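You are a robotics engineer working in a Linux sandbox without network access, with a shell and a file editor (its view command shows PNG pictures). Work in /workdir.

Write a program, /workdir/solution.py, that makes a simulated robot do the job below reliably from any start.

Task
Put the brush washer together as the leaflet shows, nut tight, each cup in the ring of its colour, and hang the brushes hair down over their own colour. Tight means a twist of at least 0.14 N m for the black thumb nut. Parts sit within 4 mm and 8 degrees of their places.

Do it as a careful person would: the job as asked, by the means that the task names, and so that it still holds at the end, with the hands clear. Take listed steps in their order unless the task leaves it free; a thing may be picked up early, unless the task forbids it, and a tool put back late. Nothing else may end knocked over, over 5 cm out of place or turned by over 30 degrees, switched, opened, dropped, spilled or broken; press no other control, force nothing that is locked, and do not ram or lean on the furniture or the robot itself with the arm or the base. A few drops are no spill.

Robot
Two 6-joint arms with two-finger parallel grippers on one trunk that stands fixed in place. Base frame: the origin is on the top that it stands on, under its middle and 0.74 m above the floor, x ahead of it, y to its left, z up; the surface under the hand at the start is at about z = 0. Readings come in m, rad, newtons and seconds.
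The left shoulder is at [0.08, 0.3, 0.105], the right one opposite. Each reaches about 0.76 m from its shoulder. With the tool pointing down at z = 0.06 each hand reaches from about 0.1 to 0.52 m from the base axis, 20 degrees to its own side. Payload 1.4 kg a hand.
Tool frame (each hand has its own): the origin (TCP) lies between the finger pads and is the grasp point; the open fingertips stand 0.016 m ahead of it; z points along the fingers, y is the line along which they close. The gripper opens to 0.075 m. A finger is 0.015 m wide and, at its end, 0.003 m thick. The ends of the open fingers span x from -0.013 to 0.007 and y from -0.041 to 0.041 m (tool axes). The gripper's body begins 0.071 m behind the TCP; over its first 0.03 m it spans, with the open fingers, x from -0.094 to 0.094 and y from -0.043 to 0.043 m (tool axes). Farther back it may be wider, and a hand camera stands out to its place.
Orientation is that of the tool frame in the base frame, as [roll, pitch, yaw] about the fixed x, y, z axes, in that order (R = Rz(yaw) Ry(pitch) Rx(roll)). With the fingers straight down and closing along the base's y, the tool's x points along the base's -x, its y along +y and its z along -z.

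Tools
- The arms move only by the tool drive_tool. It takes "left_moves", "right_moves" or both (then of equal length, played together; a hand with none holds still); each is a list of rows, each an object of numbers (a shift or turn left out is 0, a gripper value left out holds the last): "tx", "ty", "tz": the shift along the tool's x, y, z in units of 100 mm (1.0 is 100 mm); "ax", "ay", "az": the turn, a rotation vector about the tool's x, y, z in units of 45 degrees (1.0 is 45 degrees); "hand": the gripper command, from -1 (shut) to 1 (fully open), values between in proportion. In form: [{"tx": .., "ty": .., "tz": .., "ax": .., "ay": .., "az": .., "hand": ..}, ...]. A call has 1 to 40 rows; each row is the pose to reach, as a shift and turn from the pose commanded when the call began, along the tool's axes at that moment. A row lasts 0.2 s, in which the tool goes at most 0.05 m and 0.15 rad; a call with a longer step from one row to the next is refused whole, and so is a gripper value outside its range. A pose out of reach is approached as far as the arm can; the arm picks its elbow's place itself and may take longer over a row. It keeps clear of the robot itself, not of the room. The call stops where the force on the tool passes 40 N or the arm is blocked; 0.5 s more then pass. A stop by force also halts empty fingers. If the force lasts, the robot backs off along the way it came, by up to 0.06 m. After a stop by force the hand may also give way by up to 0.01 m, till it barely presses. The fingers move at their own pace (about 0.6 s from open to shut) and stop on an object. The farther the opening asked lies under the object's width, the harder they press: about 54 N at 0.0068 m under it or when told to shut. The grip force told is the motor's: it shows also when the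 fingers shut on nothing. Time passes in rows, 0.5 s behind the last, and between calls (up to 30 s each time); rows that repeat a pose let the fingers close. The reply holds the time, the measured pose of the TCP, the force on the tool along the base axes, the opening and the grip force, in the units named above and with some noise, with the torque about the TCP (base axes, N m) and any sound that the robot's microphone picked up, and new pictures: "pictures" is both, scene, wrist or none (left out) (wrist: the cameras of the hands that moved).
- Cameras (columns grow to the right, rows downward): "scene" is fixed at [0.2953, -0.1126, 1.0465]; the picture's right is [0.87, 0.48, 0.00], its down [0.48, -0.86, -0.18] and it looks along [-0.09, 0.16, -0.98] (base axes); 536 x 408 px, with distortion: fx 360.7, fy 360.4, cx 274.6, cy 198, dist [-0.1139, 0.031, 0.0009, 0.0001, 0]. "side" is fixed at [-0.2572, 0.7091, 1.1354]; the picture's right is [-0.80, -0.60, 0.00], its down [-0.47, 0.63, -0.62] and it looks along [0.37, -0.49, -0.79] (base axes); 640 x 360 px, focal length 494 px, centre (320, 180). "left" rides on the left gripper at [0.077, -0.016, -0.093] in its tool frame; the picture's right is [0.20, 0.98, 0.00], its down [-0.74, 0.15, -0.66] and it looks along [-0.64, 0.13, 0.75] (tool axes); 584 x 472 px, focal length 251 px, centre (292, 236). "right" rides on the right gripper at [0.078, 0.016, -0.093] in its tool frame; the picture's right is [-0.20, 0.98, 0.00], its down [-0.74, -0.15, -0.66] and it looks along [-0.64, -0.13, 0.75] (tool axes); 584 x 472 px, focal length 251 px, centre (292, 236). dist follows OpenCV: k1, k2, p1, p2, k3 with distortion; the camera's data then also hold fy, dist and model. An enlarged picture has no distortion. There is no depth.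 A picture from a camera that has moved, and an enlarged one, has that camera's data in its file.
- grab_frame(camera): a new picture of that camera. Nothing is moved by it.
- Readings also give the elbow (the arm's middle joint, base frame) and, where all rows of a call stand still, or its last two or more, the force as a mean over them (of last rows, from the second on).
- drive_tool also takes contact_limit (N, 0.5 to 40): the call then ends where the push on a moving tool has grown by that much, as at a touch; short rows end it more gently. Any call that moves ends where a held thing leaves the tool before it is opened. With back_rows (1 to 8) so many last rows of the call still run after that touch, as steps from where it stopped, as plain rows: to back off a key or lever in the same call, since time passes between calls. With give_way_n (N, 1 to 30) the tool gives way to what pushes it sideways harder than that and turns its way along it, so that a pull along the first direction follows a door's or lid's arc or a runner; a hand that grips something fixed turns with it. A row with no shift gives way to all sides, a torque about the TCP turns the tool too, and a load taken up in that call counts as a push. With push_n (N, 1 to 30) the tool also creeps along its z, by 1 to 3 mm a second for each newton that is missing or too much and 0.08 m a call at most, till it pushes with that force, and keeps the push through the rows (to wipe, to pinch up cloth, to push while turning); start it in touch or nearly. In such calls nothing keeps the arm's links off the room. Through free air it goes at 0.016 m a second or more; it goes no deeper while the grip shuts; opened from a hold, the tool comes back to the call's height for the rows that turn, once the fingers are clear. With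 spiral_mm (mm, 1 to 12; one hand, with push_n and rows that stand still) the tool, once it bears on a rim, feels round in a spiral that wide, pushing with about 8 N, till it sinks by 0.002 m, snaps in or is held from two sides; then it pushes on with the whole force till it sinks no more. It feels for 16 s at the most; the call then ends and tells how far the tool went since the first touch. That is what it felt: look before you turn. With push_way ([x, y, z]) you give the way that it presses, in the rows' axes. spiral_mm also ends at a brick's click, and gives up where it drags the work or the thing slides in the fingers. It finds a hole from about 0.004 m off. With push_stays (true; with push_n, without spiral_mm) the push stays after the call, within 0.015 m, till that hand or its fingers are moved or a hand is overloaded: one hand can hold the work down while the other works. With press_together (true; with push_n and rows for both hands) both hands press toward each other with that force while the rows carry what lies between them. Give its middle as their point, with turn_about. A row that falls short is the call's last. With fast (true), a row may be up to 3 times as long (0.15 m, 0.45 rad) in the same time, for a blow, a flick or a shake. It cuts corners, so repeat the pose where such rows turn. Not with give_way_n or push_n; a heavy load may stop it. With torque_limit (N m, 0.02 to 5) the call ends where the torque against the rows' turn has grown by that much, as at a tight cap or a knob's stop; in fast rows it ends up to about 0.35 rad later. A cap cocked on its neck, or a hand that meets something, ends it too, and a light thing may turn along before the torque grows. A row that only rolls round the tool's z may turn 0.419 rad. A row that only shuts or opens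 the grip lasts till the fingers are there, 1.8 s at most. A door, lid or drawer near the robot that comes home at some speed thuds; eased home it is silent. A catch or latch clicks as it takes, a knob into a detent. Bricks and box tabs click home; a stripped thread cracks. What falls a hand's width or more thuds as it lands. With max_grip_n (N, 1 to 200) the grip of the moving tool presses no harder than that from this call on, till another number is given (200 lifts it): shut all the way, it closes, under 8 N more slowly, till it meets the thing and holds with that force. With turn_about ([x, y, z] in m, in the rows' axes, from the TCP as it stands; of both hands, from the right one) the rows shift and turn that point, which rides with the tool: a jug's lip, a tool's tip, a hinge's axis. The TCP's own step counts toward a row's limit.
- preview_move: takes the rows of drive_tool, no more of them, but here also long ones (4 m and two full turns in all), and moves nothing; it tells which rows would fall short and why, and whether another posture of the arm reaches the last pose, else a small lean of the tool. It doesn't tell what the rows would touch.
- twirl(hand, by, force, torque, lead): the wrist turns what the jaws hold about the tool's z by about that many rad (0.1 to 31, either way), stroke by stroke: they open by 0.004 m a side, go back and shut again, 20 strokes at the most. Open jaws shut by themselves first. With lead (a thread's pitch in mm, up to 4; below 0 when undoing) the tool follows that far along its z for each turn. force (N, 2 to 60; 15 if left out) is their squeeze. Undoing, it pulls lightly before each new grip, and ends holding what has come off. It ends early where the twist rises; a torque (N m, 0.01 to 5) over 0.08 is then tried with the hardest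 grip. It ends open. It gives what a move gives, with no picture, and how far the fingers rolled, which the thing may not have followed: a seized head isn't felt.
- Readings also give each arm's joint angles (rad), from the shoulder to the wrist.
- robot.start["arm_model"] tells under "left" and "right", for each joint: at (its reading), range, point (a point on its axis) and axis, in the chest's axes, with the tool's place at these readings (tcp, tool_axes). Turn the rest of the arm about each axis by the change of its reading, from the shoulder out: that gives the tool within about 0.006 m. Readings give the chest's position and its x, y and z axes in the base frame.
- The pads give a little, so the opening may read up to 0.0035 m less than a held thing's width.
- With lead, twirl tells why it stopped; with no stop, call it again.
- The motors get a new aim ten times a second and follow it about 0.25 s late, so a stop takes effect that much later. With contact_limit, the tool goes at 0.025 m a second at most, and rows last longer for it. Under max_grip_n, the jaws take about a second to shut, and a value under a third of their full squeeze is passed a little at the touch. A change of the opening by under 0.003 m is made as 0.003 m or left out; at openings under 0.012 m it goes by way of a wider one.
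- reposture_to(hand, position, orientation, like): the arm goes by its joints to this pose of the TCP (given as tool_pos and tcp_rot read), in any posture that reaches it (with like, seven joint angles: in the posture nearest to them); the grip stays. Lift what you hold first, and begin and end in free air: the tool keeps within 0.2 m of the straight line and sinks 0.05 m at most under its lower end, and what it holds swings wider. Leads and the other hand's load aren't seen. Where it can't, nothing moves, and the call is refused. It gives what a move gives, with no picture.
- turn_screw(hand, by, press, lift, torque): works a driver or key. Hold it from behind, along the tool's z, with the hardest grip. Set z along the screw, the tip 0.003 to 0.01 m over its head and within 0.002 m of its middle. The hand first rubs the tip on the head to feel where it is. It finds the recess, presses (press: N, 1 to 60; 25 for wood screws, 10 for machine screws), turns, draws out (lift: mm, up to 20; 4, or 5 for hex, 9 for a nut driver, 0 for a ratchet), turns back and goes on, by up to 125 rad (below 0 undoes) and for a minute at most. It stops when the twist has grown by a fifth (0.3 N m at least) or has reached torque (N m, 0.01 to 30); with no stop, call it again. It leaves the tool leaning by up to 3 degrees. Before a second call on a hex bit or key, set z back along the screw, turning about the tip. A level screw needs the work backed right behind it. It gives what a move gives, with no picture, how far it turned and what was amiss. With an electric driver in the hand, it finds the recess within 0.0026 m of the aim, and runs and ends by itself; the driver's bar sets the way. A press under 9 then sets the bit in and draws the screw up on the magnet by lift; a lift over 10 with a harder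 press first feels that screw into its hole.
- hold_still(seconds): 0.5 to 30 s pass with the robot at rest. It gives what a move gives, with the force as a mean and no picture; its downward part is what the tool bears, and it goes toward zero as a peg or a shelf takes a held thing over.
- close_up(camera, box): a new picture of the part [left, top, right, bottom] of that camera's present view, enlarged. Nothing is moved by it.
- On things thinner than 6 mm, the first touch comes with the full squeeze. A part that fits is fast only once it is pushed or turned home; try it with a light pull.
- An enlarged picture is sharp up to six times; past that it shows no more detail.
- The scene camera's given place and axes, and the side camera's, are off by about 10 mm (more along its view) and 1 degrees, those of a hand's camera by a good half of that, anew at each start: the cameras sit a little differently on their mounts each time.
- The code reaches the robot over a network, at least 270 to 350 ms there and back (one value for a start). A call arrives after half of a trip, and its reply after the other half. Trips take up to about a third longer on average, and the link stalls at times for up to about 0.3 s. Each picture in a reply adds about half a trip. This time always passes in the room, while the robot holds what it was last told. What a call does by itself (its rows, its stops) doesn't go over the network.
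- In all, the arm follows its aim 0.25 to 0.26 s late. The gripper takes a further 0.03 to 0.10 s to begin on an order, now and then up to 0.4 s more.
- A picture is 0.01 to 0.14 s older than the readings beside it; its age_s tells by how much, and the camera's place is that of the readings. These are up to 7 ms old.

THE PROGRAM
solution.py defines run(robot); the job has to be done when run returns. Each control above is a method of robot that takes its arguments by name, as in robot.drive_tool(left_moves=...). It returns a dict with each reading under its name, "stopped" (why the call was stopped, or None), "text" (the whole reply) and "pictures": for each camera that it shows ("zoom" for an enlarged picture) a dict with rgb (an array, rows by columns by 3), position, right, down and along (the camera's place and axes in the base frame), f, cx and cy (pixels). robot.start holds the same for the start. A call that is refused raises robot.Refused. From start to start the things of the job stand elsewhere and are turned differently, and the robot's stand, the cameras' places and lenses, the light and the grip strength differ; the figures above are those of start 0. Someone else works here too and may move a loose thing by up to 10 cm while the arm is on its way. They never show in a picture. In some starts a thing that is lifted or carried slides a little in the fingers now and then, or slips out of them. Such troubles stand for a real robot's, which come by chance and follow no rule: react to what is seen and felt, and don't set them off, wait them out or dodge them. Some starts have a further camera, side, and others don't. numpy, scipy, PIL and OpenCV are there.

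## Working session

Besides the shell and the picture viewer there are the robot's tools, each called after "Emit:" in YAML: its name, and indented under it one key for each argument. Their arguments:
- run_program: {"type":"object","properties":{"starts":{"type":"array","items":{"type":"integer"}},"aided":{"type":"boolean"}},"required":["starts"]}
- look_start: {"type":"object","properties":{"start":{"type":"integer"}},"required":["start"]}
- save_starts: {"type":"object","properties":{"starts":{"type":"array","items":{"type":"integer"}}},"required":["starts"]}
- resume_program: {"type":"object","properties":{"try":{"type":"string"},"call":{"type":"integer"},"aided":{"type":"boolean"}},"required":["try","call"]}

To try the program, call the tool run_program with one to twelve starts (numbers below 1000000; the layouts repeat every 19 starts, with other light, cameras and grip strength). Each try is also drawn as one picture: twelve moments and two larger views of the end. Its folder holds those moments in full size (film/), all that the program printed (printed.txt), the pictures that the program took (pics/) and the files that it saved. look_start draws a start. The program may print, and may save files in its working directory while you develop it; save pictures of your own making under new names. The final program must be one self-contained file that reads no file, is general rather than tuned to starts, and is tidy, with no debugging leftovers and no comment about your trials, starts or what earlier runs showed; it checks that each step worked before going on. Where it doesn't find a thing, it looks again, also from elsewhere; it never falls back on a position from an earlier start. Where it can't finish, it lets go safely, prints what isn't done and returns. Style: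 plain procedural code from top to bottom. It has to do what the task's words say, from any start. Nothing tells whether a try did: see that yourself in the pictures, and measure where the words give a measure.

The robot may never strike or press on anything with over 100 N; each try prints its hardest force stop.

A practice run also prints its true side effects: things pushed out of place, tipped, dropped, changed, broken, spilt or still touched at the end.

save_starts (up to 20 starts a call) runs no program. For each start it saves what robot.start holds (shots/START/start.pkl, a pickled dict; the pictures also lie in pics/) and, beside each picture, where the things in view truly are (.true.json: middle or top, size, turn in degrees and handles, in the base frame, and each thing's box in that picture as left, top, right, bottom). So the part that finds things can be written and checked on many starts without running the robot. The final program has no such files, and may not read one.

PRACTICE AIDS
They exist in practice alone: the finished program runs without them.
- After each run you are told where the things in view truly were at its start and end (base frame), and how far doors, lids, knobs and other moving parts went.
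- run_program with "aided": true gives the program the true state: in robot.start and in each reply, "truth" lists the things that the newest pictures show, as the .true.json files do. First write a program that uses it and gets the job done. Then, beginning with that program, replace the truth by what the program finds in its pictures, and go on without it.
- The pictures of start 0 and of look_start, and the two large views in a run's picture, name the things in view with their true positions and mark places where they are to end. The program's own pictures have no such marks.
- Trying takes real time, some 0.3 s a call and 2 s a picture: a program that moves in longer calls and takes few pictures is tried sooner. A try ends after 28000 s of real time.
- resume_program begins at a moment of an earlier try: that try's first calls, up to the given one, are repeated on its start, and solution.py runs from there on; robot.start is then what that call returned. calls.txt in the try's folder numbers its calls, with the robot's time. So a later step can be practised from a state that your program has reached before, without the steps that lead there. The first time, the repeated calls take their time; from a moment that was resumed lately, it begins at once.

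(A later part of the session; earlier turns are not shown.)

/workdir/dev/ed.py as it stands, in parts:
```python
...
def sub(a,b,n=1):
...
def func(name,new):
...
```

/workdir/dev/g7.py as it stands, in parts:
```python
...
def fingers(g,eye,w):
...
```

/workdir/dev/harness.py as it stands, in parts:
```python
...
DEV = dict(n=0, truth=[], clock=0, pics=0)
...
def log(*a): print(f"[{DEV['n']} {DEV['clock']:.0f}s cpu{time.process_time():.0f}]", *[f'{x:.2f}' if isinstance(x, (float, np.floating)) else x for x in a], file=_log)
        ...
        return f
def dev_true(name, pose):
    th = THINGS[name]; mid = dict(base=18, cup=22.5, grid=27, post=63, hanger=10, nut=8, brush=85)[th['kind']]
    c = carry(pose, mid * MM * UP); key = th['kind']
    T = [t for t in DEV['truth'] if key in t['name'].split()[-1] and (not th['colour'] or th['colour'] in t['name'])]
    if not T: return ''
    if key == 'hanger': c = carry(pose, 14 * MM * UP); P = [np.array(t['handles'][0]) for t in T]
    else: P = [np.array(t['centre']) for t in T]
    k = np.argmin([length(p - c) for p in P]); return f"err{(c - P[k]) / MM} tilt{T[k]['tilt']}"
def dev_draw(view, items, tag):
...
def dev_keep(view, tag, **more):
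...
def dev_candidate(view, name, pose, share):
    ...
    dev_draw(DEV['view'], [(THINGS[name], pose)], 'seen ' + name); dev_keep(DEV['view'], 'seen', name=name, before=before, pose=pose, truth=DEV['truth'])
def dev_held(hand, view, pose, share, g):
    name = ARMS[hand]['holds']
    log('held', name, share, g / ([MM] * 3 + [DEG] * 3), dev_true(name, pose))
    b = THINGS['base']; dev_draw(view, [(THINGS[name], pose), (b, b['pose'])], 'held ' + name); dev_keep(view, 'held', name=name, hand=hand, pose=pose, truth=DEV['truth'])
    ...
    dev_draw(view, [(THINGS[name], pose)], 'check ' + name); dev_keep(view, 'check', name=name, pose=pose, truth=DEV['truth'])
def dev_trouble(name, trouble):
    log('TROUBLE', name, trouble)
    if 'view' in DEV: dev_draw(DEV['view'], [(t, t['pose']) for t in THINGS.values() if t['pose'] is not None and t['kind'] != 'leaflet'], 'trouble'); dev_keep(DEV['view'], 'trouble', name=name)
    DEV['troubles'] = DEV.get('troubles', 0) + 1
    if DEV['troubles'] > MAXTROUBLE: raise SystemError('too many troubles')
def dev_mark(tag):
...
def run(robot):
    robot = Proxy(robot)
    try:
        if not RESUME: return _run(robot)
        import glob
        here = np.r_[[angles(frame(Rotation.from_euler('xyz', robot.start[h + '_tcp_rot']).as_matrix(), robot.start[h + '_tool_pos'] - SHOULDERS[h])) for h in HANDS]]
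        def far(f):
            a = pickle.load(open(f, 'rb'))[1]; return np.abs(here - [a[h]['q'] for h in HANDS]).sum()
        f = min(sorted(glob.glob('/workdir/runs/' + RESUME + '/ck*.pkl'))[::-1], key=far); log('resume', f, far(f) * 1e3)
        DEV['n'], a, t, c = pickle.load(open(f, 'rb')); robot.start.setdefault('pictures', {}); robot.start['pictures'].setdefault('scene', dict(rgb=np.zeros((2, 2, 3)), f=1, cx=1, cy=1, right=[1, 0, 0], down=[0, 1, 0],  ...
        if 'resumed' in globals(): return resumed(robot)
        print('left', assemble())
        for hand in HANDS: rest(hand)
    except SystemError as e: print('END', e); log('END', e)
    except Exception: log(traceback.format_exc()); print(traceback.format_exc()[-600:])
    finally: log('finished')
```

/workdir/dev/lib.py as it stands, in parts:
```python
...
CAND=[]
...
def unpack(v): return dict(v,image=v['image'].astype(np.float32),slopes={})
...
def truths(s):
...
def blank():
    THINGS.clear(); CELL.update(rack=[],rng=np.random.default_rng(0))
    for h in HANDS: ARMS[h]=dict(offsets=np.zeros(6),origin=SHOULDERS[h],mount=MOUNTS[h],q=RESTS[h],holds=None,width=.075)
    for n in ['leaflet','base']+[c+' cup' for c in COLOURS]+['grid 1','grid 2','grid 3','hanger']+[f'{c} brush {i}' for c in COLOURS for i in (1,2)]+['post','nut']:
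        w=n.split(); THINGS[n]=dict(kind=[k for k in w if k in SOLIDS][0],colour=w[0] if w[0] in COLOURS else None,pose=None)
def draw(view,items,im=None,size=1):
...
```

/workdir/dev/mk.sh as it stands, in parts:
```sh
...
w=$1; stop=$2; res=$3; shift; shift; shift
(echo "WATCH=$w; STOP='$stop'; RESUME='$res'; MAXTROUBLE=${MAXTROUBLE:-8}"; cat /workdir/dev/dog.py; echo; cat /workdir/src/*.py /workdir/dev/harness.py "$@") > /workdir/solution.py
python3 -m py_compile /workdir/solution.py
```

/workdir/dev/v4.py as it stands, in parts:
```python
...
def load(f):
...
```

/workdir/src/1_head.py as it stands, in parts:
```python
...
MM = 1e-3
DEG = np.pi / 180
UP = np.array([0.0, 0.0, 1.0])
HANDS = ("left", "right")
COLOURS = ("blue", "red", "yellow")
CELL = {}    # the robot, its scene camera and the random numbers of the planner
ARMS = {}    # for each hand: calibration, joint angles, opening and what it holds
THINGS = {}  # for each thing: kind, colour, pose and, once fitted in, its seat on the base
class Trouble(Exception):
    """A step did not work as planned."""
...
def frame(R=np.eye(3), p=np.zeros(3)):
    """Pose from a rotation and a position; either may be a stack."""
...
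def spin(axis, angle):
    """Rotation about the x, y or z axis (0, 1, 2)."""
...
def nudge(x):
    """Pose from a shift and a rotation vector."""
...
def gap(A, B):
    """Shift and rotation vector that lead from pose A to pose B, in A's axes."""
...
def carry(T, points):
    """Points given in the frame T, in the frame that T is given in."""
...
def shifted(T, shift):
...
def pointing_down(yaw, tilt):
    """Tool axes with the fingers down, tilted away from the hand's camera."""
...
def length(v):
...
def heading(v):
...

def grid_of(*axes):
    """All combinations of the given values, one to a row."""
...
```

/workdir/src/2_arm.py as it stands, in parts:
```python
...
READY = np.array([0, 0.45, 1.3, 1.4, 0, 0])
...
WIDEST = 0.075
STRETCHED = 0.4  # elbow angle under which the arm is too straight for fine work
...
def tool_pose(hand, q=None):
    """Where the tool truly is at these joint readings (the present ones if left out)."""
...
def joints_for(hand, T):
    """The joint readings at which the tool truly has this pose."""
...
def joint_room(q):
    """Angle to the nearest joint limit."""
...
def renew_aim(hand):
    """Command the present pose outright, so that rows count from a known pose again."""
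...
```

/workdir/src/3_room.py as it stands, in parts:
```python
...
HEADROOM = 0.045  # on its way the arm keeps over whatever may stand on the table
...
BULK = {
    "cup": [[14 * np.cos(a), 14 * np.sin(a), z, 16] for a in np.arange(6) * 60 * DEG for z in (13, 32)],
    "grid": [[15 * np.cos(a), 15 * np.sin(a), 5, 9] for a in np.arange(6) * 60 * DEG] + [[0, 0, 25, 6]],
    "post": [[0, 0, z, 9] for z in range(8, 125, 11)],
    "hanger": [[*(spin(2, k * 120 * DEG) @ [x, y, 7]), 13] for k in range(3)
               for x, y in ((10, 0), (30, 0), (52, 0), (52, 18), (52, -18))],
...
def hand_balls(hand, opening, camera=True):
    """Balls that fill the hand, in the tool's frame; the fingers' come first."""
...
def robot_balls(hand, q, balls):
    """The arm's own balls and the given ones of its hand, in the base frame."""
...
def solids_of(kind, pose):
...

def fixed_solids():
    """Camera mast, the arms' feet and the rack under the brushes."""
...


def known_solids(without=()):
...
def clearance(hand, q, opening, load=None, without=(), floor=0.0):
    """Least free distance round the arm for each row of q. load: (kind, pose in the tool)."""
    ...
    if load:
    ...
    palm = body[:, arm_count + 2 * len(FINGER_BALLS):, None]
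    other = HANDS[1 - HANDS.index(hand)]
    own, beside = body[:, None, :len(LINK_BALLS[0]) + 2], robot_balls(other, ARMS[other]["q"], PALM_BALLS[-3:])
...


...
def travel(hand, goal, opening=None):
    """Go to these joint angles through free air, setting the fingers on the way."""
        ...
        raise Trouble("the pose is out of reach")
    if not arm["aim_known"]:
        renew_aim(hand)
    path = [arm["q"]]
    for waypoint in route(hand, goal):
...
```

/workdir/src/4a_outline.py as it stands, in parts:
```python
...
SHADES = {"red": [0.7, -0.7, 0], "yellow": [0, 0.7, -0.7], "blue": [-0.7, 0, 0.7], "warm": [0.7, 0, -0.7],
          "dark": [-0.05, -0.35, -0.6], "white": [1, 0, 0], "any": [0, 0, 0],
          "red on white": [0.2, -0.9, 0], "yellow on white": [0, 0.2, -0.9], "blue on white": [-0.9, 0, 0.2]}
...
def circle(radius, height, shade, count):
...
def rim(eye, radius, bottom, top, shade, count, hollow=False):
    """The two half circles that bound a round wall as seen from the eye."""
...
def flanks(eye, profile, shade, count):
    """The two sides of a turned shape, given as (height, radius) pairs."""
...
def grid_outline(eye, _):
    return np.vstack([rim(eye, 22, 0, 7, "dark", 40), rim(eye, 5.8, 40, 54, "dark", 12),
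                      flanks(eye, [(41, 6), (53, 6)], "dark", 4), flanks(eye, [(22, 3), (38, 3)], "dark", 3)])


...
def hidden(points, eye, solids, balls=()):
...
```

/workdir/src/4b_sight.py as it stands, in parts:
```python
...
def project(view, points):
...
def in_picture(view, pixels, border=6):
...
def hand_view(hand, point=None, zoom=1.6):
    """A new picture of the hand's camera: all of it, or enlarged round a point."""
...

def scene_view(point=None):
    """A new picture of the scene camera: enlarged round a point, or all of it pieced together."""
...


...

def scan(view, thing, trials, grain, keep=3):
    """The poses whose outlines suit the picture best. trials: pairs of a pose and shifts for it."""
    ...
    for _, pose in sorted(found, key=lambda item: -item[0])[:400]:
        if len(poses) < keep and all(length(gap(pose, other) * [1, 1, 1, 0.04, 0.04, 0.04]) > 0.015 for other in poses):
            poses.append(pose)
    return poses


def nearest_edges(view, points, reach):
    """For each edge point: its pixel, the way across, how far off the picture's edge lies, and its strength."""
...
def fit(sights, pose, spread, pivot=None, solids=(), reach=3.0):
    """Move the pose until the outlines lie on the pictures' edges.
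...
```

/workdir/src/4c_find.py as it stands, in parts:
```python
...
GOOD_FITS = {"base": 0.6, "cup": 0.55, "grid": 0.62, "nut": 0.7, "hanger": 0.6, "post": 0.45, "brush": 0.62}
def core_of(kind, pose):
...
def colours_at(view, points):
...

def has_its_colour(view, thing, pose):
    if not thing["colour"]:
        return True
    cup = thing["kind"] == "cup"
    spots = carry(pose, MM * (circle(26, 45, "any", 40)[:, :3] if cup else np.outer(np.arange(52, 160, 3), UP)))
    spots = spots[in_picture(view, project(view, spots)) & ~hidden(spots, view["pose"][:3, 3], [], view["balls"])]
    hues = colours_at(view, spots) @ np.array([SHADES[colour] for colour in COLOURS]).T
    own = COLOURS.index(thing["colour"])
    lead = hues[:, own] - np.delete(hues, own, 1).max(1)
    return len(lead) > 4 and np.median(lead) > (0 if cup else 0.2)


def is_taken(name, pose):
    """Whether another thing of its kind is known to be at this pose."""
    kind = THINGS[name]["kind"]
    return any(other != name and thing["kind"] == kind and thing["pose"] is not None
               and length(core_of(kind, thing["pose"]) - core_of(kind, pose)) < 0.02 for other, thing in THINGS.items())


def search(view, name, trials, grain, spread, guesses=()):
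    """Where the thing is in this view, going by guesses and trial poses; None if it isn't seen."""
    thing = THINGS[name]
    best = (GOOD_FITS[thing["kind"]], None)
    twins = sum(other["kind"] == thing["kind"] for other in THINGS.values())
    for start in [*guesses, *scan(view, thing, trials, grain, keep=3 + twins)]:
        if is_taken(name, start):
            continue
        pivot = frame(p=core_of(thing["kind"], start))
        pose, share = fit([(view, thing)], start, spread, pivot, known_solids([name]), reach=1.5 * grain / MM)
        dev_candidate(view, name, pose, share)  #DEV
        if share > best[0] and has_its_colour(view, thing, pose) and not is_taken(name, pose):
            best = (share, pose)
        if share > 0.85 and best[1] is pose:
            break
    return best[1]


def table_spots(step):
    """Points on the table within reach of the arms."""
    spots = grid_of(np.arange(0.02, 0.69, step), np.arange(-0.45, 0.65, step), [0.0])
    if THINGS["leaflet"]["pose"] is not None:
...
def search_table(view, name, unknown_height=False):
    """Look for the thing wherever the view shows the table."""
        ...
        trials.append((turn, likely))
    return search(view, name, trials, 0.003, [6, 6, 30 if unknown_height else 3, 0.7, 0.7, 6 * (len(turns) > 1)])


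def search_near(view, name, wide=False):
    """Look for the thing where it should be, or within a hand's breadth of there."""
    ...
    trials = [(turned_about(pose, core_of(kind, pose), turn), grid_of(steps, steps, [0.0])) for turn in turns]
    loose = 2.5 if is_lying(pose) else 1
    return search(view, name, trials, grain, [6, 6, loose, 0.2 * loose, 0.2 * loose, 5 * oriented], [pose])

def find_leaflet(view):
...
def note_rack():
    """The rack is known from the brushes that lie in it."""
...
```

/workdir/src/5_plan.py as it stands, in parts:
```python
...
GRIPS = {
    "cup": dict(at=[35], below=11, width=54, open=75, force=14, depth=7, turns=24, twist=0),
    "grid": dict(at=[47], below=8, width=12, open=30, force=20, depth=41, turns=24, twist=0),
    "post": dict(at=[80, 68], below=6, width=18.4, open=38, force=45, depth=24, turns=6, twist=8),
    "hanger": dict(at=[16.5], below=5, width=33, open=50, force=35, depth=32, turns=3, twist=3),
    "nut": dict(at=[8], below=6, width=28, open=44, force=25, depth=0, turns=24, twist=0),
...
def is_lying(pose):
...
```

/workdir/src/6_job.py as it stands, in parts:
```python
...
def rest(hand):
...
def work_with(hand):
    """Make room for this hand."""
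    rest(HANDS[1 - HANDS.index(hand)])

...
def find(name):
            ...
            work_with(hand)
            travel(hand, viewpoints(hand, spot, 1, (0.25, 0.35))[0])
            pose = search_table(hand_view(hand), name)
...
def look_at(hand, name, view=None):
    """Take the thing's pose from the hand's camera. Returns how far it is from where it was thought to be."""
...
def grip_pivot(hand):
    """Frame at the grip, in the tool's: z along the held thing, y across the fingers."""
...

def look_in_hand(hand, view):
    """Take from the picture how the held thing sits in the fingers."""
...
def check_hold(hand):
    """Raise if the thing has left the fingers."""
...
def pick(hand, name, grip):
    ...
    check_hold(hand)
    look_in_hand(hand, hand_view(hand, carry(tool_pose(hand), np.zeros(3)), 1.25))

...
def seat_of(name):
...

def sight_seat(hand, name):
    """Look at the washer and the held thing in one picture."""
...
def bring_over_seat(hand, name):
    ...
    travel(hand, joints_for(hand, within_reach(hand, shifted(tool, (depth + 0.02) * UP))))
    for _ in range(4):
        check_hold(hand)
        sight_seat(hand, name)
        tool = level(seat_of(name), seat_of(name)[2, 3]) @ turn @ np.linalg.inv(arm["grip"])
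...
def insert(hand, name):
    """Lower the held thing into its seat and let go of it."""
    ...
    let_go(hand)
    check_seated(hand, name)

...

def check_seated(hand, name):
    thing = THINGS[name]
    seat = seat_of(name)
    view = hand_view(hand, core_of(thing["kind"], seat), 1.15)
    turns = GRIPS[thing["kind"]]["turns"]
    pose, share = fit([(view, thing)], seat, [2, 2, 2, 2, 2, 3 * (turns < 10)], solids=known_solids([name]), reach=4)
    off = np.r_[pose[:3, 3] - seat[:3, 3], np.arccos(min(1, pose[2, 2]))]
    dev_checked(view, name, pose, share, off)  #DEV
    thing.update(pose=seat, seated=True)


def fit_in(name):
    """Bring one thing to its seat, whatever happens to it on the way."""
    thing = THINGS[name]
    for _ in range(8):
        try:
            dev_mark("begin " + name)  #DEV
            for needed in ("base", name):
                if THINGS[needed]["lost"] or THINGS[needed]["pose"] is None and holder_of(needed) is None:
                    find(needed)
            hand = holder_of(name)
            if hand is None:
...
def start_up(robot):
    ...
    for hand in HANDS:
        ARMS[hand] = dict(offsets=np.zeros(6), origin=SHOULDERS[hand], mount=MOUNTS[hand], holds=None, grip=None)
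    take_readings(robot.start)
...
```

View /workdir/view/a.png

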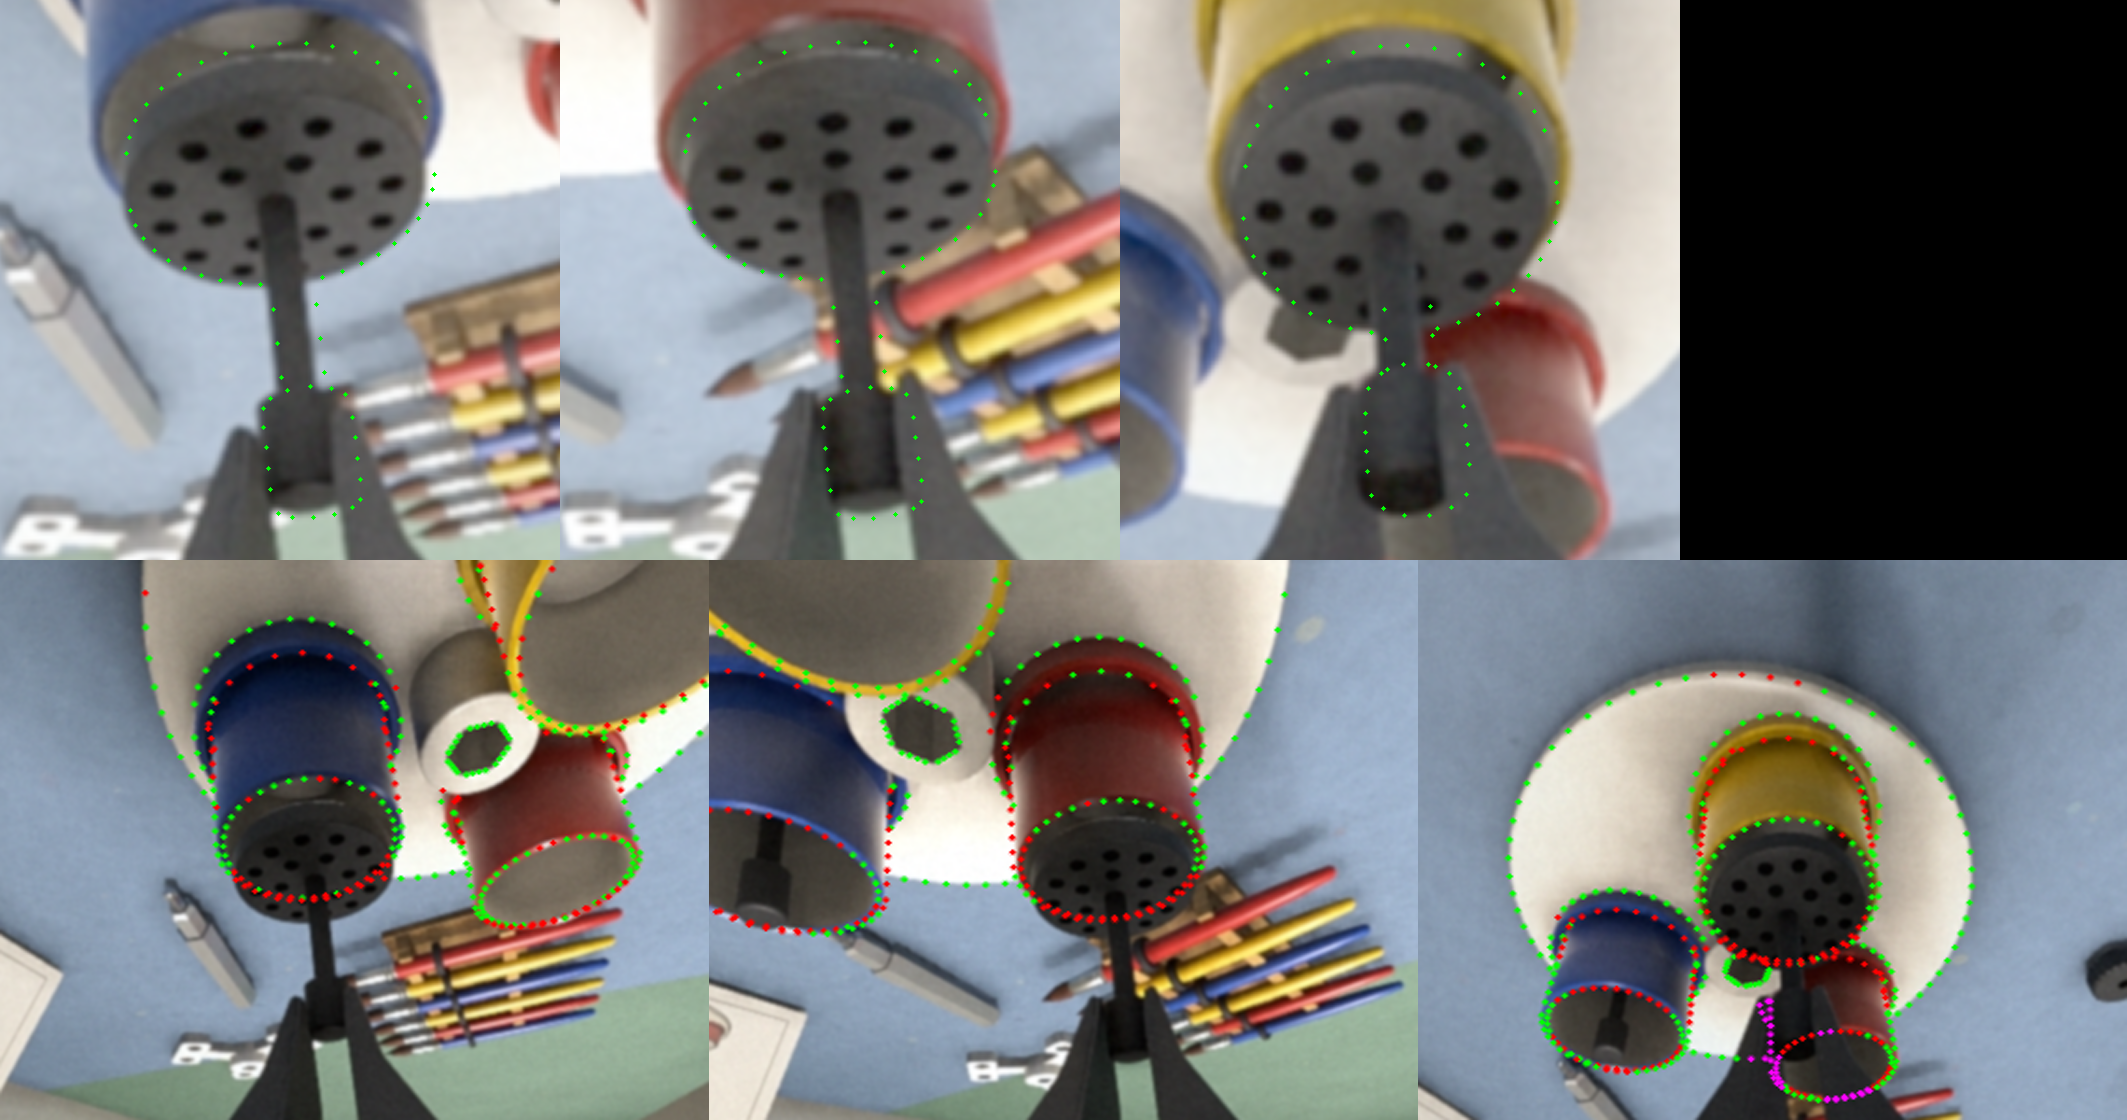

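```bash
cd /workdir; cat > dev/w3.py <<'E'
# joint fit of grid dimensions
import sys; sys.path.insert(0,'/workdir/dev')
from lib import *
import lib
F=['runs/012_start0/s0108_seen.pkl','runs/012_start0/s0113_held.pkl','runs/012_start0/s0134_seen.pkl','runs/012_start0/s0141_held.pkl']+['runs/013_start0/s0%d_%s.pkl'%(n,k) for n,k in((109,'seen'),(114,'held'),(134,'seen'),(139,'held'),(155,'seen'),(160,'held'))]
D=[pickle.load(open(f,'rb')) for f in F]; V=[unpack(d['view']) for d in D]; P=[d['pose'] for d in D]
def model(p):
    R,t,kr,k0,H,sr=p
    def o(eye,_):
        top=circle(R,t,'any',30); 
        return np.vstack([rim(eye,R,0,t,'dark',40),rim(eye,kr,k0,H,'dark',16),flanks(eye,[(k0+1,kr),(H-1,kr)],'dark',4),flanks(eye,[(26,sr),(38,sr)],'dark',4)])
    return o
p=np.array([22,7,5.6,40,54,2.5]); b=0
for it in range(4):
    obs=[]
    for v,pose in zip(V,P):
        eye=(v['pose'][:3,3]-pose[:3,3])@pose[:3,:3]/MM; q=model(p)(eye,0); w=np.c_[carry(pose,q[:,:3]*MM),q[:,3:6]@pose[:3,:3].T,q[:,6:9]@pose[:3,:3].T,q[:,9:]]
        u,n,off,st=nearest_edges(v,w,3); ok=(st>.2)&~hidden(w[:,:3],v['pose'][:3,3],solids_of('grid',pose),v['balls']); obs.append((eye,u+n*off[:,None],n,ok))
    def res(x):
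        pp=np.r_[22,x[:3],54,x[3]]; r=[]
        for k,(v,pose,(eye,u,n,ok)) in enumerate(zip(V,P,obs)):
            T=pose@nudge(np.r_[x[5+5*k:10+5*k],0]*([MM]*3+[DEG]*3)); q=model(pp)(eye,0)
            r.append((((u-project(v,carry(T,q[:,:3]*MM)))*n).sum(1)-x[4])[ok]); r.append(x[8+5*k:10+5*k]/.5)
        return np.concatenate(r)
    s=least_squares(res,np.r_[p[1:4],p[5],b,np.zeros(5*len(V))],loss='soft_l1',f_scale=.3); x=s.x
    p=np.r_[22,x[:3],54,x[3]]; b=x[4]; P=[pose@nudge(np.r_[x[5+5*k:10+5*k],0]*([MM]*3+[DEG]*3)) for k,pose in enumerate(P)]
    print(p,b,np.abs(s.fun).mean())
for f,d,pose,v in zip(F,D,P,V):
    c=carry(pose,.027*UP); t=min([np.array(t['centre']) for t in d['truth'] if 'grid' in t['name']],key=lambda p:length(p-c)); print(f[-14:],(pose-d['pose'])[:3,3]/MM,'err',(c-t)/MM)
E
python3 dev/w3.py
```

```text
[22.    5.9   5.02 40.77 54.    2.07] 1.8242631796801794 0.35169677321399406
[ 22.     5.58   4.88  40.84  54.   -42.82] 2.199000718426052 0.27039839120288084Traceback (most recent call last):
  File "/workdir/dev/w3.py", line 25, in <module>
    s=least_squares(res,np.r_[p[1:4],p[5],b,np.zeros(5*len(V))],loss='soft_l1',f_scale=.3); x=s.x
    return func(*args, **kwargs)
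    result = trf(vector_fun.fun, vector_fun.jac, x0, f0, J0, lb, ub, ftol, xtol,
                 gtol, max_nfev, x_scale, loss_function, tr_solver,
                 tr_options.copy(), verbose, callback=callback_wrapped)
    return trf_no_bounds(
        fun, jac, x0, f0, J0, ftol, xtol, gtol, max_nfev, x_scale,
        loss_function, tr_solver, tr_options, verbose, callback=callback)
    f_new = fun(x_new)
    self._update_fun()
    ~~~~~~~~~~~~~~~~^^
    self.f = self.fun_wrapped(xp_copy(self.x))
             ~~~~~~~~~~~~~~~~^^^^^^^^^^^^^^^^^
    return np.atleast_1d(self.fun(x))
                         ~~~~~~~~^^^
    return self.f(x, *self.args, **self.kwargs)
           ~~~~~~^^^^^^^^^^^^^^^^^^^^^^^^^^^^^^
  File "/workdir/dev/w3.py", line 23, in res
    r.append((((u-project(v,carry(T,q[:,:3]*MM)))*n).sum(1)-x[4])[ok]); r.append(x[8+5*k:10+5*k]/.5)
                ~^~~~~~~~~~~~~~~~~~~~~~~~~~~~~~~
ValueError: operands could not be broadcast together with shapes (72,2) (64,2) 
```

```bash
cd /workdir; sed -i 's/    s=least_squares(res,/    s=least_squares(lambda x: np.r_[res(x),(x[4]-B)*300,(x[3]-2.5)*1],/; s/^p=np.array(\[22,7,5.6,40,54,2.5\]); b=0/p=np.array([22,7,5.6,40,54,2.5]); b=B=float(sys.argv[1])/' dev/w3.py; python3 dev/w3.py -0.3; python3 dev/w3.py 0.3 | head -4
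```

```text
[22.    7.59  5.7  39.94 54.    2.95] -0.2999161259036309 0.4220404288012263
[22.    7.66  5.73 39.81 54.    2.97] -0.2999161010798219 0.39690203913127475
[22.    7.65  5.74 39.76 54.    2.98] -0.299916049134832 0.38378774271160154
[22.    7.68  5.75 39.74 54.    2.98] -0.29991856860384375 0.38212320756818324
s0108_seen.pkl [ 0.81  2.07 -2.82] err [-0.77  0.29 -1.8 ]
s0113_held.pkl [-0.14 -0.25 -0.18] err [ 1.92  5.31 -5.19]
s0134_seen.pkl [-0.34 -0.18  0.6 ] err [-1.15 -1.69  2.37]
s0141_held.pkl [ 0.87  2.19 -2.19] err [ 1.09  5.25 -1.29]
s0109_seen.pkl [ 2.6   5.96 -6.83] err [ 0.65  3.38 -5.09]
s0114_held.pkl [-0.18 -0.36 -0.06] err [ 2.37  5.6  -5.14]
s0134_seen.pkl [-0.14  0.05  0.01] err [-0.48 -0.89  2.3 ]
s0139_held.pkl [-0.23 -0.52 -0.04] err [ 1.82  4.76 -1.04]
s0155_seen.pkl [-0.43  0.2  -1.12] err [-2.17  2.02  0.92]
s0160_held.pkl [-0.64  0.52 -1.33] err [-3.65  4.23 -0.32]
[22.    7.14  5.51 40.17 54.    2.71] 0.300064676692462 0.39338891358930783
[22.    7.2   5.52 40.11 54.    2.7 ] 0.3000731436078188 0.3553461563098274
[22.    7.21  5.53 40.1  54.    2.7 ] 0.300073054871795 0.3409289989058123
[22.    7.23  5.53 40.06 54.    2.7 ] 0.3000684830768939 0.3431749293580298
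```

```bash
cd /workdir; cat > /tmp/e.py <<'E'
import sys; sys.path.insert(0,'/workdir/dev')
from ed import *
sub('''rim(eye, 22, 0, 7, "dark", 40), rim(eye, 5.8, 40, 54, "dark", 12),
                      flanks(eye, [(41, 6), (53, 6)], "dark", 4), flanks(eye, [(22, 3), (38, 3)], "dark", 3)''',
'''rim(eye, 21.8, 0, 7.4, "dark", 40), rim(eye, 5.6, 40, 53.7, "dark", 12),
                      flanks(eye, [(41, 5.6), (53, 5.6)], "dark", 4), flanks(eye, [(22, 2.8), (38, 2.8)], "dark", 3)''')
sub('''def grid_of(*axes):''','''def unit(v):
    return v / length(v)[..., None]


def other_hand(hand):
    return HANDS[1 - HANDS.index(hand)]


def grid_of(*axes):''')
sub("other = HANDS[1 - HANDS.index(hand)]","other = other_hand(hand)")
sub("rest(HANDS[1 - HANDS.index(hand)])","rest(other_hand(hand))")
func('has_its_colour','''
def has_its_colour(view, thing, pose):
    cup = thing["kind"] == "cup"
    spots = carry(pose, MM * (circle(26, 45, "any", 40)[:, :3] if cup else np.outer(np.arange(52, 160, 3), UP)))
    spots = spots[in_picture(view, project(view, spots)) & ~hidden(spots, view["pose"][:3, 3], [], view["balls"])]
    hues = colours_at(view, spots) @ np.array([SHADES[colour] for colour in COLOURS]).T
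    own = COLOURS.index(thing["colour"])
    lead = hues[:, own] - np.delete(hues, own, 1).max(1)
    return len(lead) > 4 and np.median(lead) > (0 if cup else 0.2)


def ends_like_the_post(view, pose):
    """Whether a lying bar ends where the post does, with the table showing on both sides of the stud."""
    flat = frame(spin(2, heading(pose[:3, 2])), pose[:3, 3])

    def stands_out(along, across):
        spots = grid_of(along, across, [0.0]) * MM
        aside = np.where(spots[:, 1:2] < 0, -1, 1) * [0, 0.022, 0] + spots * [1, 0, 1]
        return np.median(length(colours_at(view, carry(flat, spots)) - colours_at(view, carry(flat, aside))))

    body = stands_out(np.arange(10, 90, 5), [-5, -1, 1, 5])
    ends = max(stands_out([118, 121, 124, 127], [-6.5, 6.5]), stands_out([-13, -11, -9], [-5, -1, 1, 5]))
    dev_note("post ends", body, ends)  #DEV
    return ends < 0.5 * body


def looks_right(view, thing, pose):
    if thing["colour"]:
        return has_its_colour(view, thing, pose)
    return thing["kind"] != "post" or not is_lying(pose) or ends_like_the_post(view, pose)
''')
sub("share > best[0] and has_its_colour(view, thing, pose)","share > best[0] and looks_right(view, thing, pose)")
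func('viewpoints','''
def view_postures(hand, point, distances, tilts):
    """Joint angles at which the hand's camera shows the point over the fingers."""
    rng = CELL["rng"]
    R = pointing_down(rng.uniform(-np.pi, np.pi, 6000), rng.uniform(*tilts, 6000) * DEG) \\
        @ spin(0, rng.uniform(-25, 25, 6000) * DEG)
    ahead = ARMS[hand]["mount"][:3, 3] + np.outer(rng.uniform(*distances, 6000), [-0.36, 0, 0.93])
    q = joints_for(hand, frame(R, point - np.einsum("nij,nj->ni", R, ahead)))
    q = q[(joint_room(q) > 0.1) & (q[:, 2] > STRETCHED) & (np.abs(q[:, 4]) < 1.3) & (np.abs(q[:, 5]) < 1.7)][:200]
    return q[clearance(hand, q, WIDEST, floor=HEADROOM) > 0.025] if len(q) else q


def viewpoints(hand, point, count, distances=(0.2, 0.3)):
    """Some postures to look at the point from, unlike each other."""
    q = view_postures(hand, point, distances, (-30, 50))
    if not len(q):
        raise Trouble("there is no place to look from")
    chosen = [q[length(q - READY).argmin()]]
    while len(chosen) < count:
        chosen.append(q[length((q[:, None] - chosen) * [2, 2, 2, 1.5, 1, 0.7]).min(1).argmax()])
    ordered = chosen[:1]
    for _ in chosen[1:]:
        ordered.append(min((c for c in chosen if not any(c is d for d in ordered)),
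                           key=lambda c: length(c - ordered[-1])))
    return ordered
''')
func('look_in_hand','''
def look_in_hand(hand, views):
    """Take from the pictures how the held thing sits in the fingers."""
    arm, tool = ARMS[hand], tool_pose(hand)
    thing = THINGS[arm["holds"]]
    sights, solids = [(view, thing) for view in views], known_solids([arm["holds"]])
    spread = [2, 0.4 if len(views) == 1 else 1, 2, 0.7, 3, GRIPS[thing["kind"]]["twist"]]
    pivot, held = tool @ grip_pivot(hand), tool @ arm["grip"]
    pose, share = fit(sights, held, spread, pivot, solids, reach=4)
    if share < 0.75:
        steps = np.arange(-0.012, 0.0121, 0.0015)
        shifts = grid_of(steps, [0.0], steps) @ pivot[:3, :3].T
        trials = [(pivot @ frame(spin(1, turn * DEG)) @ np.linalg.inv(pivot) @ held, shifts) for turn in range(-24, 25, 3)]
        for start in [start for view in views for start in scan(view, thing, trials, 0.0015, keep=2)]:
            other = fit(sights, start, spread, pivot, solids)
            if other[1] > share + 0.1:
                pose, share = other
    dev_held(hand, views, pose, share, gap(pivot, pose @ np.linalg.inv(held) @ pivot))  #DEV
    if share > 0.4:
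        arm["grip"] = np.linalg.inv(tool) @ pose
''')
sub("look_in_hand(hand, hand_view(hand, carry(tool_pose(hand), np.zeros(3)), 1.25))","look_in_hand(hand, [framed_view(hand, body_of(thing[\"kind\"], tool_pose(hand) @ arm[\"grip\"]))])")
sub('''def scene_view(point=None):''','''def framed_view(hand, points):
    """A new picture of the hand's camera, enlarged as far as all these points stay in it."""
    lens = dict(CELL["lenses"][hand], pose=tool_pose(hand) @ ARMS[hand]["mount"])
    pixels = project(lens, points).clip(0, lens["size"])
    low, high = pixels.min(0), pixels.max(0)
    ray = np.r_[((low + high) / 2 - lens["centre"]) / lens["f"], 1]
    return hand_view(hand, carry(lens["pose"], ray), np.clip((lens["size"] / (1.25 * (high - low) + 20)).min(), 1.1, 5))


def scene_view(point=None):''')
sub('''def fixed_solids():''','''def body_of(kind, pose):
    """Points that span the thing."""
    corners = [carry(at, grid_of([-(b if round_ else a), b if round_ else a], [-b, b], [bottom, top]))
               for at, round_, (a, b, bottom, top) in solids_of(kind, pose)]
    return np.vstack(corners)


def fixed_solids():''')
func('sight_seat','''
def place_watcher(hand, name):
    """Bring the other hand's camera to where it sees the held thing and its seat from a second side."""
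    arm, watcher, kind = ARMS[hand], other_hand(hand), THINGS[name]["kind"]
    entry = carry(seat_of(name), GRIPS[kind]["depth"] * MM * UP)
    spots = np.vstack([carry(tool_pose(hand) @ arm["grip"], np.array(BULK[kind])[:, :3] * MM), [entry] * 4])
    own = unit(entry - (tool_pose(hand) @ arm["mount"])[:3, 3])
    balls = robot_balls(hand, arm["q"], hand_balls(hand, arm["width"]))
    solids = known_solids([name, THINGS[name]["host"]])
    postures = view_postures(watcher, (entry + THINGS["base"]["pose"][:3, 3]) / 2, (0.28, 0.48), (5, 50))
    best = (0, None)
    for q in [ARMS[watcher]["q"]] * (ARMS[watcher]["watches"] == name) + list(postures):
        eye = (tool_pose(watcher, q) @ ARMS[watcher]["mount"])[:3, 3]
        way = unit(entry - eye)
        score = (1 - hidden(spots, eye, solids, balls).mean()) * abs(np.cross(unit(way * [1, 1, 0]), unit(own * [1, 1, 0]))[2])
        score *= 1 - 0.08 * length(q - ARMS[watcher]["q"])
        best = max(best, (score, q), key=lambda item: item[0])
    dev_note("watcher", len(postures), best[0], best[1])  #DEV
    if best[0] < 0.15:
        rest(watcher)
    elif best[1] is not ARMS[watcher]["q"]:
        travel(watcher, best[1], WIDEST)
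        ARMS[watcher]["watches"] = name


def watcher_view(hand, points):
    """A picture of the watching hand's camera, whose place is taken from the washer in it; None if that fails."""
    watcher, base = other_hand(hand), THINGS["base"]
    if not ARMS[watcher]["watches"]:
        return None
    view = framed_view(watcher, np.vstack([points, carry(base["pose"], circle(80, 12, "any", 8)[:, :3] * MM)]))
    seen = search_near(view, "base", loose=True)
    if seen is None:
        return None
    dev_note("watched", DEV["best"][2], gap(base["pose"], seen) / ([MM] * 3 + [DEG] * 3))  #DEV
    return dict(view, pose=base["pose"] @ np.linalg.inv(seen) @ view["pose"])


def sight_seat(hand, name):
    """Look at the washer and the held thing together, from two sides if possible."""
    thing = THINGS[name]
    host = THINGS[thing["host"]]
    middle = (seat_of(name)[:3, 3] + THINGS["base"]["pose"][:3, 3] + 2 * tool_pose(hand)[:3, 3]) / 4
    views = [hand_view(hand, middle, 1.15)]
    thing["pose"] = tool_pose(hand) @ ARMS[hand]["grip"]
    try:
        look_at(hand, "base", views[0])
        views += filter(None, [watcher_view(hand, body_of(thing["kind"], thing["pose"]))])
        look_in_hand(hand, views)
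        thing["pose"] = tool_pose(hand) @ ARMS[hand]["grip"]
        if host["kind"] != "base":
            pose, share = fit([(view, host) for view in views], host["pose"], [1.5, 1.5, 1, 0.5, 0.5, 3],
                              solids=known_solids([thing["host"]]), reach=4)
            dev_checked(views, thing["host"], pose, share, np.r_[(pose - host["pose"])[:3, 3], gap(host["pose"], pose)[5]])  #DEV
            if share > 0.5:
                host["pose"] = pose
    finally:
        thing["pose"] = None
''')
sub('''def search_near(view, name, wide=False):''','''def search_near(view, name, wide=False, loose=False):''')
sub('''    loose = 2.5 if is_lying(pose) else 1
    return search(view, name, trials, grain, [6, 6, loose, 0.2 * loose, 0.2 * loose, 5 * oriented], [pose])''',
'''    play = 5 if loose else 2.5 if is_lying(pose) else 1
    return search(view, name, trials, grain, [6, 6, play, 0.2 * play, 0.2 * play, 5 * oriented], [pose])''')
sub('''    for _ in range(4):
        check_hold(hand)
        sight_seat(hand, name)''','''    place_watcher(hand, name)
    for _ in range(4):
        check_hold(hand)
        sight_seat(hand, name)''')
sub('''    if not arm["aim_known"]:
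        renew_aim(hand)
    path''','''    arm["watches"] = None
    if not arm["aim_known"]:
        renew_aim(hand)
    path''')
sub("holds=None, grip=None)","holds=None, grip=None,\n                          watches=None)")
func('check_seated','''
def check_seated(hand, name):
    thing = THINGS[name]
    seat = thing["pose"] = seat_of(name)
    points = body_of(thing["kind"], seat)
    views = [hand_view(hand, core_of(thing["kind"], seat), 1.15)]
    look_at(hand, "base", views[0])
    views += filter(None, [watcher_view(hand, points)])
    turns, seat = GRIPS[thing["kind"]]["turns"], seat_of(name)
    pose, share = fit([(view, thing) for view in views], seat, [2, 2, 2, 2, 2, 3 * (turns < 10)],
                      solids=known_solids([name]), reach=4)
    off = np.r_[pose[:3, 3] - seat[:3, 3], np.arccos(min(1, pose[2, 2]))]
    dev_checked(views, name, pose, share, off)  #DEV
    thing.update(pose=seat, seated=True)
''')
sub("""            dev_mark("begin " + name)  #DEV
""","""            dev_mark("begin " + name)  #DEV
            for hand in HANDS:
                if ARMS[hand]["watches"]:
                    rest(hand)
""")
sub('''    return search(view, name, trials, 0.003, [6, 6, 30 if unknown_height else 3, 0.7, 0.7, 6 * (len(turns) > 1)])''',
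'''    height = 30 if unknown_height else 3 if "lies" in look else 0
    return search(view, name, trials, 0.003, [6, 6, height, 0.3, 0.3, 6 * (len(turns) > 1)])''')
E
python3 /tmp/e.py
python3 - <<'E'
s=open('/workdir/dev/harness.py').read()
a=s.index('def dev_held'); b=s.index('def dev_trouble')
s=s[:a]+'''def dev_rel(name, pose):
    a, b = dev_true(name, pose, 1), dev_true('base', THINGS['base']['pose'], 1)
    return '' if a == '' or b == '' else f'rel{(a[0] - b[0]) / MM} tilt{a[1]}'
def dev_held(hand, views, pose, share, g):
    name = ARMS[hand]['holds']
    log('held', name, len(views), share, g / ([MM] * 3 + [DEG] * 3), dev_rel(name, pose), 'mytilt', np.arccos(min(1, pose[2, 2])) / DEG)
    b = THINGS['base']
    for k, view in enumerate(views): dev_draw(view, [(THINGS[name], pose)] + [(b, b['pose'])] * (len(views) > 1), f'held{k} ' + name); dev_keep(view, f'held{k}', name=name, hand=hand, pose=pose, truth=DEV['truth'])
def dev_checked(views, name, pose, share, off):
    log('checked', name, len(views), share, off / ([MM] * 3 + [DEG]), dev_rel(name, pose))
    for k, view in enumerate(views): dev_draw(view, [(THINGS[name], pose)], f'check{k} ' + name); dev_keep(view, f'check{k}', name=name, pose=pose, truth=DEV['truth'])
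'''+s[b:]
s=s.replace("def dev_true(name, pose):","def dev_true(name, pose, raw=0):").replace("""return f"err{(c - P[k]) / MM} tilt{T[k]['tilt']}\"""","""return (c - P[k], T[k]['tilt']) if raw else f"err{(c - P[k]) / MM} tilt{T[k]['tilt']}\"""")
s=s.replace("[t[n].update(x) for n, x in fresh.items()];","[t[n].update(x) for n, x in fresh.items()]; [a[h].setdefault(k, v) for h in HANDS for k, v in ARMS[h].items()]; [t[n].setdefault(k, v) for n in t for k, v in THINGS[n].items()];")
open('/workdir/dev/harness.py','w').write(s)
E
cat > dev/v5.py <<'E'
# survey on stored scene views: post (or all) against truth
import sys; sys.path.insert(0,'/workdir/dev')
from lib import *
def dev_note(*a,**k): print('   ',*a)
for f in sys.argv[1:]:
    s=int(f.split('start')[1].split('/')[0])%19; d=pickle.load(open(f,'rb')); blank()
    v=unpack(d['view'] if 'view' in d else d['scene']); T=truths(s)
    base=search_table(v,'base',unknown_height=True); sight=base[:3,3]-v['pose'][:3,3]; v['pose']=shifted(v['pose'],-sight*base[2,3]/sight[2])
    THINGS['leaflet']['pose']=find_leaflet(v)
    for kind in ("base","cup","grid","hanger","brush","post","nut"):
        for n,t in THINGS.items():
            t.setdefault('seated',False)
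        for n,t in THINGS.items():
            if t['kind']==kind: CAND.clear(); t['pose']=search_table(v,n); t['c']=[round(c[2],2) for c in CAND]
        if kind=='brush': note_rack()
    e=THINGS['base']['pose'][:3,3]-T['base']['pose'][:3,3]; out=[]
    for n,t in THINGS.items():
        if n=='leaflet': continue
        if t['pose'] is None: out.append(n+' MISSING'); continue
        err=min(length(t['pose'][:3,3]-e-u['pose'][:3,3]) for u in T.values() if u['kind']==t['kind'] and u['colour']==t['colour'])/MM
        if err>8 or n=='post': out.append(f"{n} {err:.0f} {t['c']}")
    print(f,out,flush=True)
E
sed -i "s/pose=None)$/pose=None,seated=False)/" dev/lib.py; export OMP_NUM_THREADS=1; (timeout 500 python3 dev/v5.py runs/011_start[01]/s0013_survey.pkl runs/010_start[0-3]/views.pkl > /tmp/a.txt 2>&1 &  timeout 500 python3 dev/v5.py runs/010_start[4-9]/views.pkl > /tmp/b.txt 2>&1; wait); cat /tmp/a.txt /tmp/b.txt
```

```text
Traceback (most recent call last):
  File "/workdir/dev/v5.py", line 14, in <module>
    if t['kind']==kind: CAND.clear(); t['pose']=search_table(v,n); t['c']=[round(c[2],2) for c in CAND]
                                                ~~~~~~~~~~~~^^^^^
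  File "/workdir/src/4c_find.py", line 139, in search_table
    return search(view, name, trials, 0.003, [6, 6, height, 0.3, 0.3, 6 * (len(turns) > 1)])
  File "/workdir/src/4c_find.py", line 97, in search
    if share > best[0] and looks_right(view, thing, pose) and not is_taken(name, pose):
                           ~~~~~~~~~~~^^^^^^^^^^^^^^^^^^^
  File "/workdir/src/4c_find.py", line 76, in looks_right
    return thing["kind"] != "post" or not is_lying(pose) or ends_like_the_post(view, pose)
                                                            ~~~~~~~~~~~~~~~~~~^^^^^^^^^^^^
  File "/workdir/src/4c_find.py", line 69, in ends_like_the_post
    dev_note("post ends", body, ends)  #DEV
    ^^^^^^^^
NameError: name 'dev_note' is not defined
Traceback (most recent call last):
  File "/workdir/dev/v5.py", line 14, in <module>
    if t['kind']==kind: CAND.clear(); t['pose']=search_table(v,n); t['c']=[round(c[2],2) for c in CAND]
                                                ~~~~~~~~~~~~^^^^^
  File "/workdir/src/4c_find.py", line 139, in search_table
    return search(view, name, trials, 0.003, [6, 6, height, 0.3, 0.3, 6 * (len(turns) > 1)])
  File "/workdir/src/4c_find.py", line 97, in search
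    if share > best[0] and looks_right(view, thing, pose) and not is_taken(name, pose):
                           ~~~~~~~~~~~^^^^^^^^^^^^^^^^^^^
  File "/workdir/src/4c_find.py", line 76, in looks_right
    return thing["kind"] != "post" or not is_lying(pose) or ends_like_the_post(view, pose)
                                                            ~~~~~~~~~~~~~~~~~~^^^^^^^^^^^^
  File "/workdir/src/4c_find.py", line 69, in ends_like_the_post
    dev_note("post ends", body, ends)  #DEV
    ^^^^^^^^
NameError: name 'dev_note' is not defined
```

```bash
cd /workdir; sed -i 's/^def dev_note.*/import lib; lib.dev_note=lambda *a,**k: print("   ",*[round(x,2) if isinstance(x,float) else x for x in a])/' dev/v5.py; export OMP_NUM_THREADS=1; (timeout 500 python3 dev/v5.py runs/011_start[01]/s0013_survey.pkl runs/010_start[0-3]/views.pkl > /tmp/a.txt 2>&1 &  timeout 500 python3 dev/v5.py runs/010_start[4-9]/views.pkl > /tmp/b.txt 2>&1; wait); cat /tmp/a.txt /tmp/b.txt | cut -c1-200
```

```text
    post ends 0.6850039 0.20177564
runs/011_start0/s0013_survey.pkl ['post 3 [np.float64(0.61), np.float64(0.57), np.float64(0.5), np.float64(0.57)]']
    post ends 0.7386699 0.22194259
runs/011_start1/s0013_survey.pkl ['grid 3 MISSING', 'post 1 [np.float64(0.87)]']
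    post ends 0.3444513 0.5013428
    post ends 0.48704717 0.6349468
    post ends 0.43102953 0.7704935
    post ends 0.38701358 0.73269904
runs/010_start0/views.pkl ['post MISSING']
    post ends 0.7277365 0.23693535
runs/010_start1/views.pkl ['grid 3 MISSING', 'post 1 [np.float64(0.85)]']
    post ends 0.61342645 0.08346579
runs/010_start2/views.pkl ['post 1 [np.float64(0.72), np.float64(0.62), np.float64(0.52), np.float64(0.64)]']
    post ends 0.86680424 0.19710854
runs/010_start3/views.pkl ['post 1 [np.float64(0.89)]']
    post ends 0.53870034 0.23548622
runs/010_start4/views.pkl ['post 1 [np.float64(0.89)]']
    post ends 0.6305354 0.190184
runs/010_start5/views.pkl ['post 2 [np.float64(0.85)]']
    post ends 0.7672026 0.19616109
runs/010_start6/views.pkl ['post 1 [np.float64(0.87)]']
    post ends 0.63961005 0.25237286
runs/010_start7/views.pkl ['blue brush 1 MISSING', 'blue brush 2 MISSING', 'red brush 2 MISSING', 'yellow brush 1 MISSING', 'yellow brush 2 MISSING', 'post 1 [np.float64(0.87)]']
    post ends 0.50333416 0.18419398
runs/010_start8/views.pkl ['post 3 [np.float64(0.9)]']
    post ends 0.77611077 0.2028297
runs/010_start9/views.pkl ['post 2 [np.float64(0.9)]']
```

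```bash
cd /workdir; cat > /tmp/e.py <<'E'
import sys; sys.path.insert(0,'/workdir/dev')
from ed import *
sub('''def scan(view, thing, trials, grain, keep=3):''','''def scan(view, thing, trials, grain, keep=3, accept=lambda pose: True):''')
sub('''        if len(poses) < keep and all(length(gap(pose, other) * [1, 1, 1, 0.04, 0.04, 0.04]) > 0.015 for other in poses):
            poses.append(pose)
''','''        if all(length(gap(pose, other) * [1, 1, 1, 0.04, 0.04, 0.04]) > 0.015 for other in poses) and accept(pose):
            poses.append(pose)
        if len(poses) == keep:
            break
''')
sub("[:400]:","[:1000]:")
sub('''    dev_note("post ends", body, ends)  #DEV
    return ends < 0.5 * body''','''    return ends < 0.75 * body''')
func('looks_right','')
func('search','''
def search(view, name, trials, grain, spread, guesses=()):
    """Where the thing is in this view, going by guesses and trial poses; None if it isn't seen."""
    thing = THINGS[name]
    kind = thing["kind"]

    def possible(pose):
        return not is_taken(name, pose) and (kind != "post" or not is_lying(pose) or ends_like_the_post(view, pose))

    best = (GOOD_FITS[kind], None)
    twins = sum(other["kind"] == kind for other in THINGS.values())
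    for start in [*guesses, *scan(view, thing, trials, grain, 3 + twins, possible)]:
        pivot = frame(p=core_of(kind, start))
        pose, share = fit([(view, thing)], start, spread, pivot, known_solids([name]), reach=1.5 * grain / MM)
        dev_candidate(view, name, pose, share)  #DEV
        if share > best[0] and possible(pose) and (not thing["colour"] or has_its_colour(view, thing, pose)):
            best = (share, pose)
        if best[0] > 0.85:
            break
    return best[1]
''')
E
python3 /tmp/e.py; sed -i "s/out.append(n+' MISSING')/out.append(n+' MISSING'+str(t['c']))/; s/round(c\[2\],2)/float(round(c[2],2))/" dev/v5.py;  export OMP_NUM_THREADS=1; timeout 500 python3 dev/v5.py runs/011_start1/s0013_survey.pkl runs/010_start0/views.pkl; grep grid runs/011_start1/cands.txt; python3 - <<'E'
import cv2
a=cv2.imread('runs/011_start1/v0013_survey.jpg'); print(a.shape); cv2.imwrite('view/a.png',a[250:1224,350:1400])
E
```

```text
runs/011_start1/s0013_survey.pkl ['grid 3 MISSING[0.3, 0.42, 0.31, 0.21, 0.29, 0.22]', 'post 1 [0.87]']
runs/010_start0/views.pkl ['post 6 [0.5, 0.48, 0.52, 0.49]']
13 grid for the blue cup 0.85 [ 399.9 -197.6    0.6]
13 grid for the blue cup 0.85 [230.  -98.3   2.5]
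13 grid for the blue cup 0.88 [101.9 -99.4   2.5]
13 grid for the red cup 0.85 [ 399.9 -197.6    0.6]
13 grid for the red cup 0.85 [230.  -98.3   2.5]
13 grid for the red cup 0.34 [367.6 297.7   0.4]
13 grid for the red cup 0.25 [326.  369.8   0. ]
13 grid for the red cup 0.25 [359.4 268.2   0.2]
13 grid for the red cup 0.33 [353.6 234.3  -0. ]
13 grid for the yellow cup 0.85 [230.  -98.3   2.5]
13 grid for the yellow cup 0.34 [367.6 297.7   0.4]
13 grid for the yellow cup 0.25 [326.  369.8   0. ]
13 grid for the yellow cup 0.25 [359.4 268.2   0.2]
13 grid for the yellow cup 0.33 [353.6 234.3  -0. ]
13 grid for the yellow cup 0.2 [436.6  -4.7  -0.1]
(1224, 1608, 3)
```

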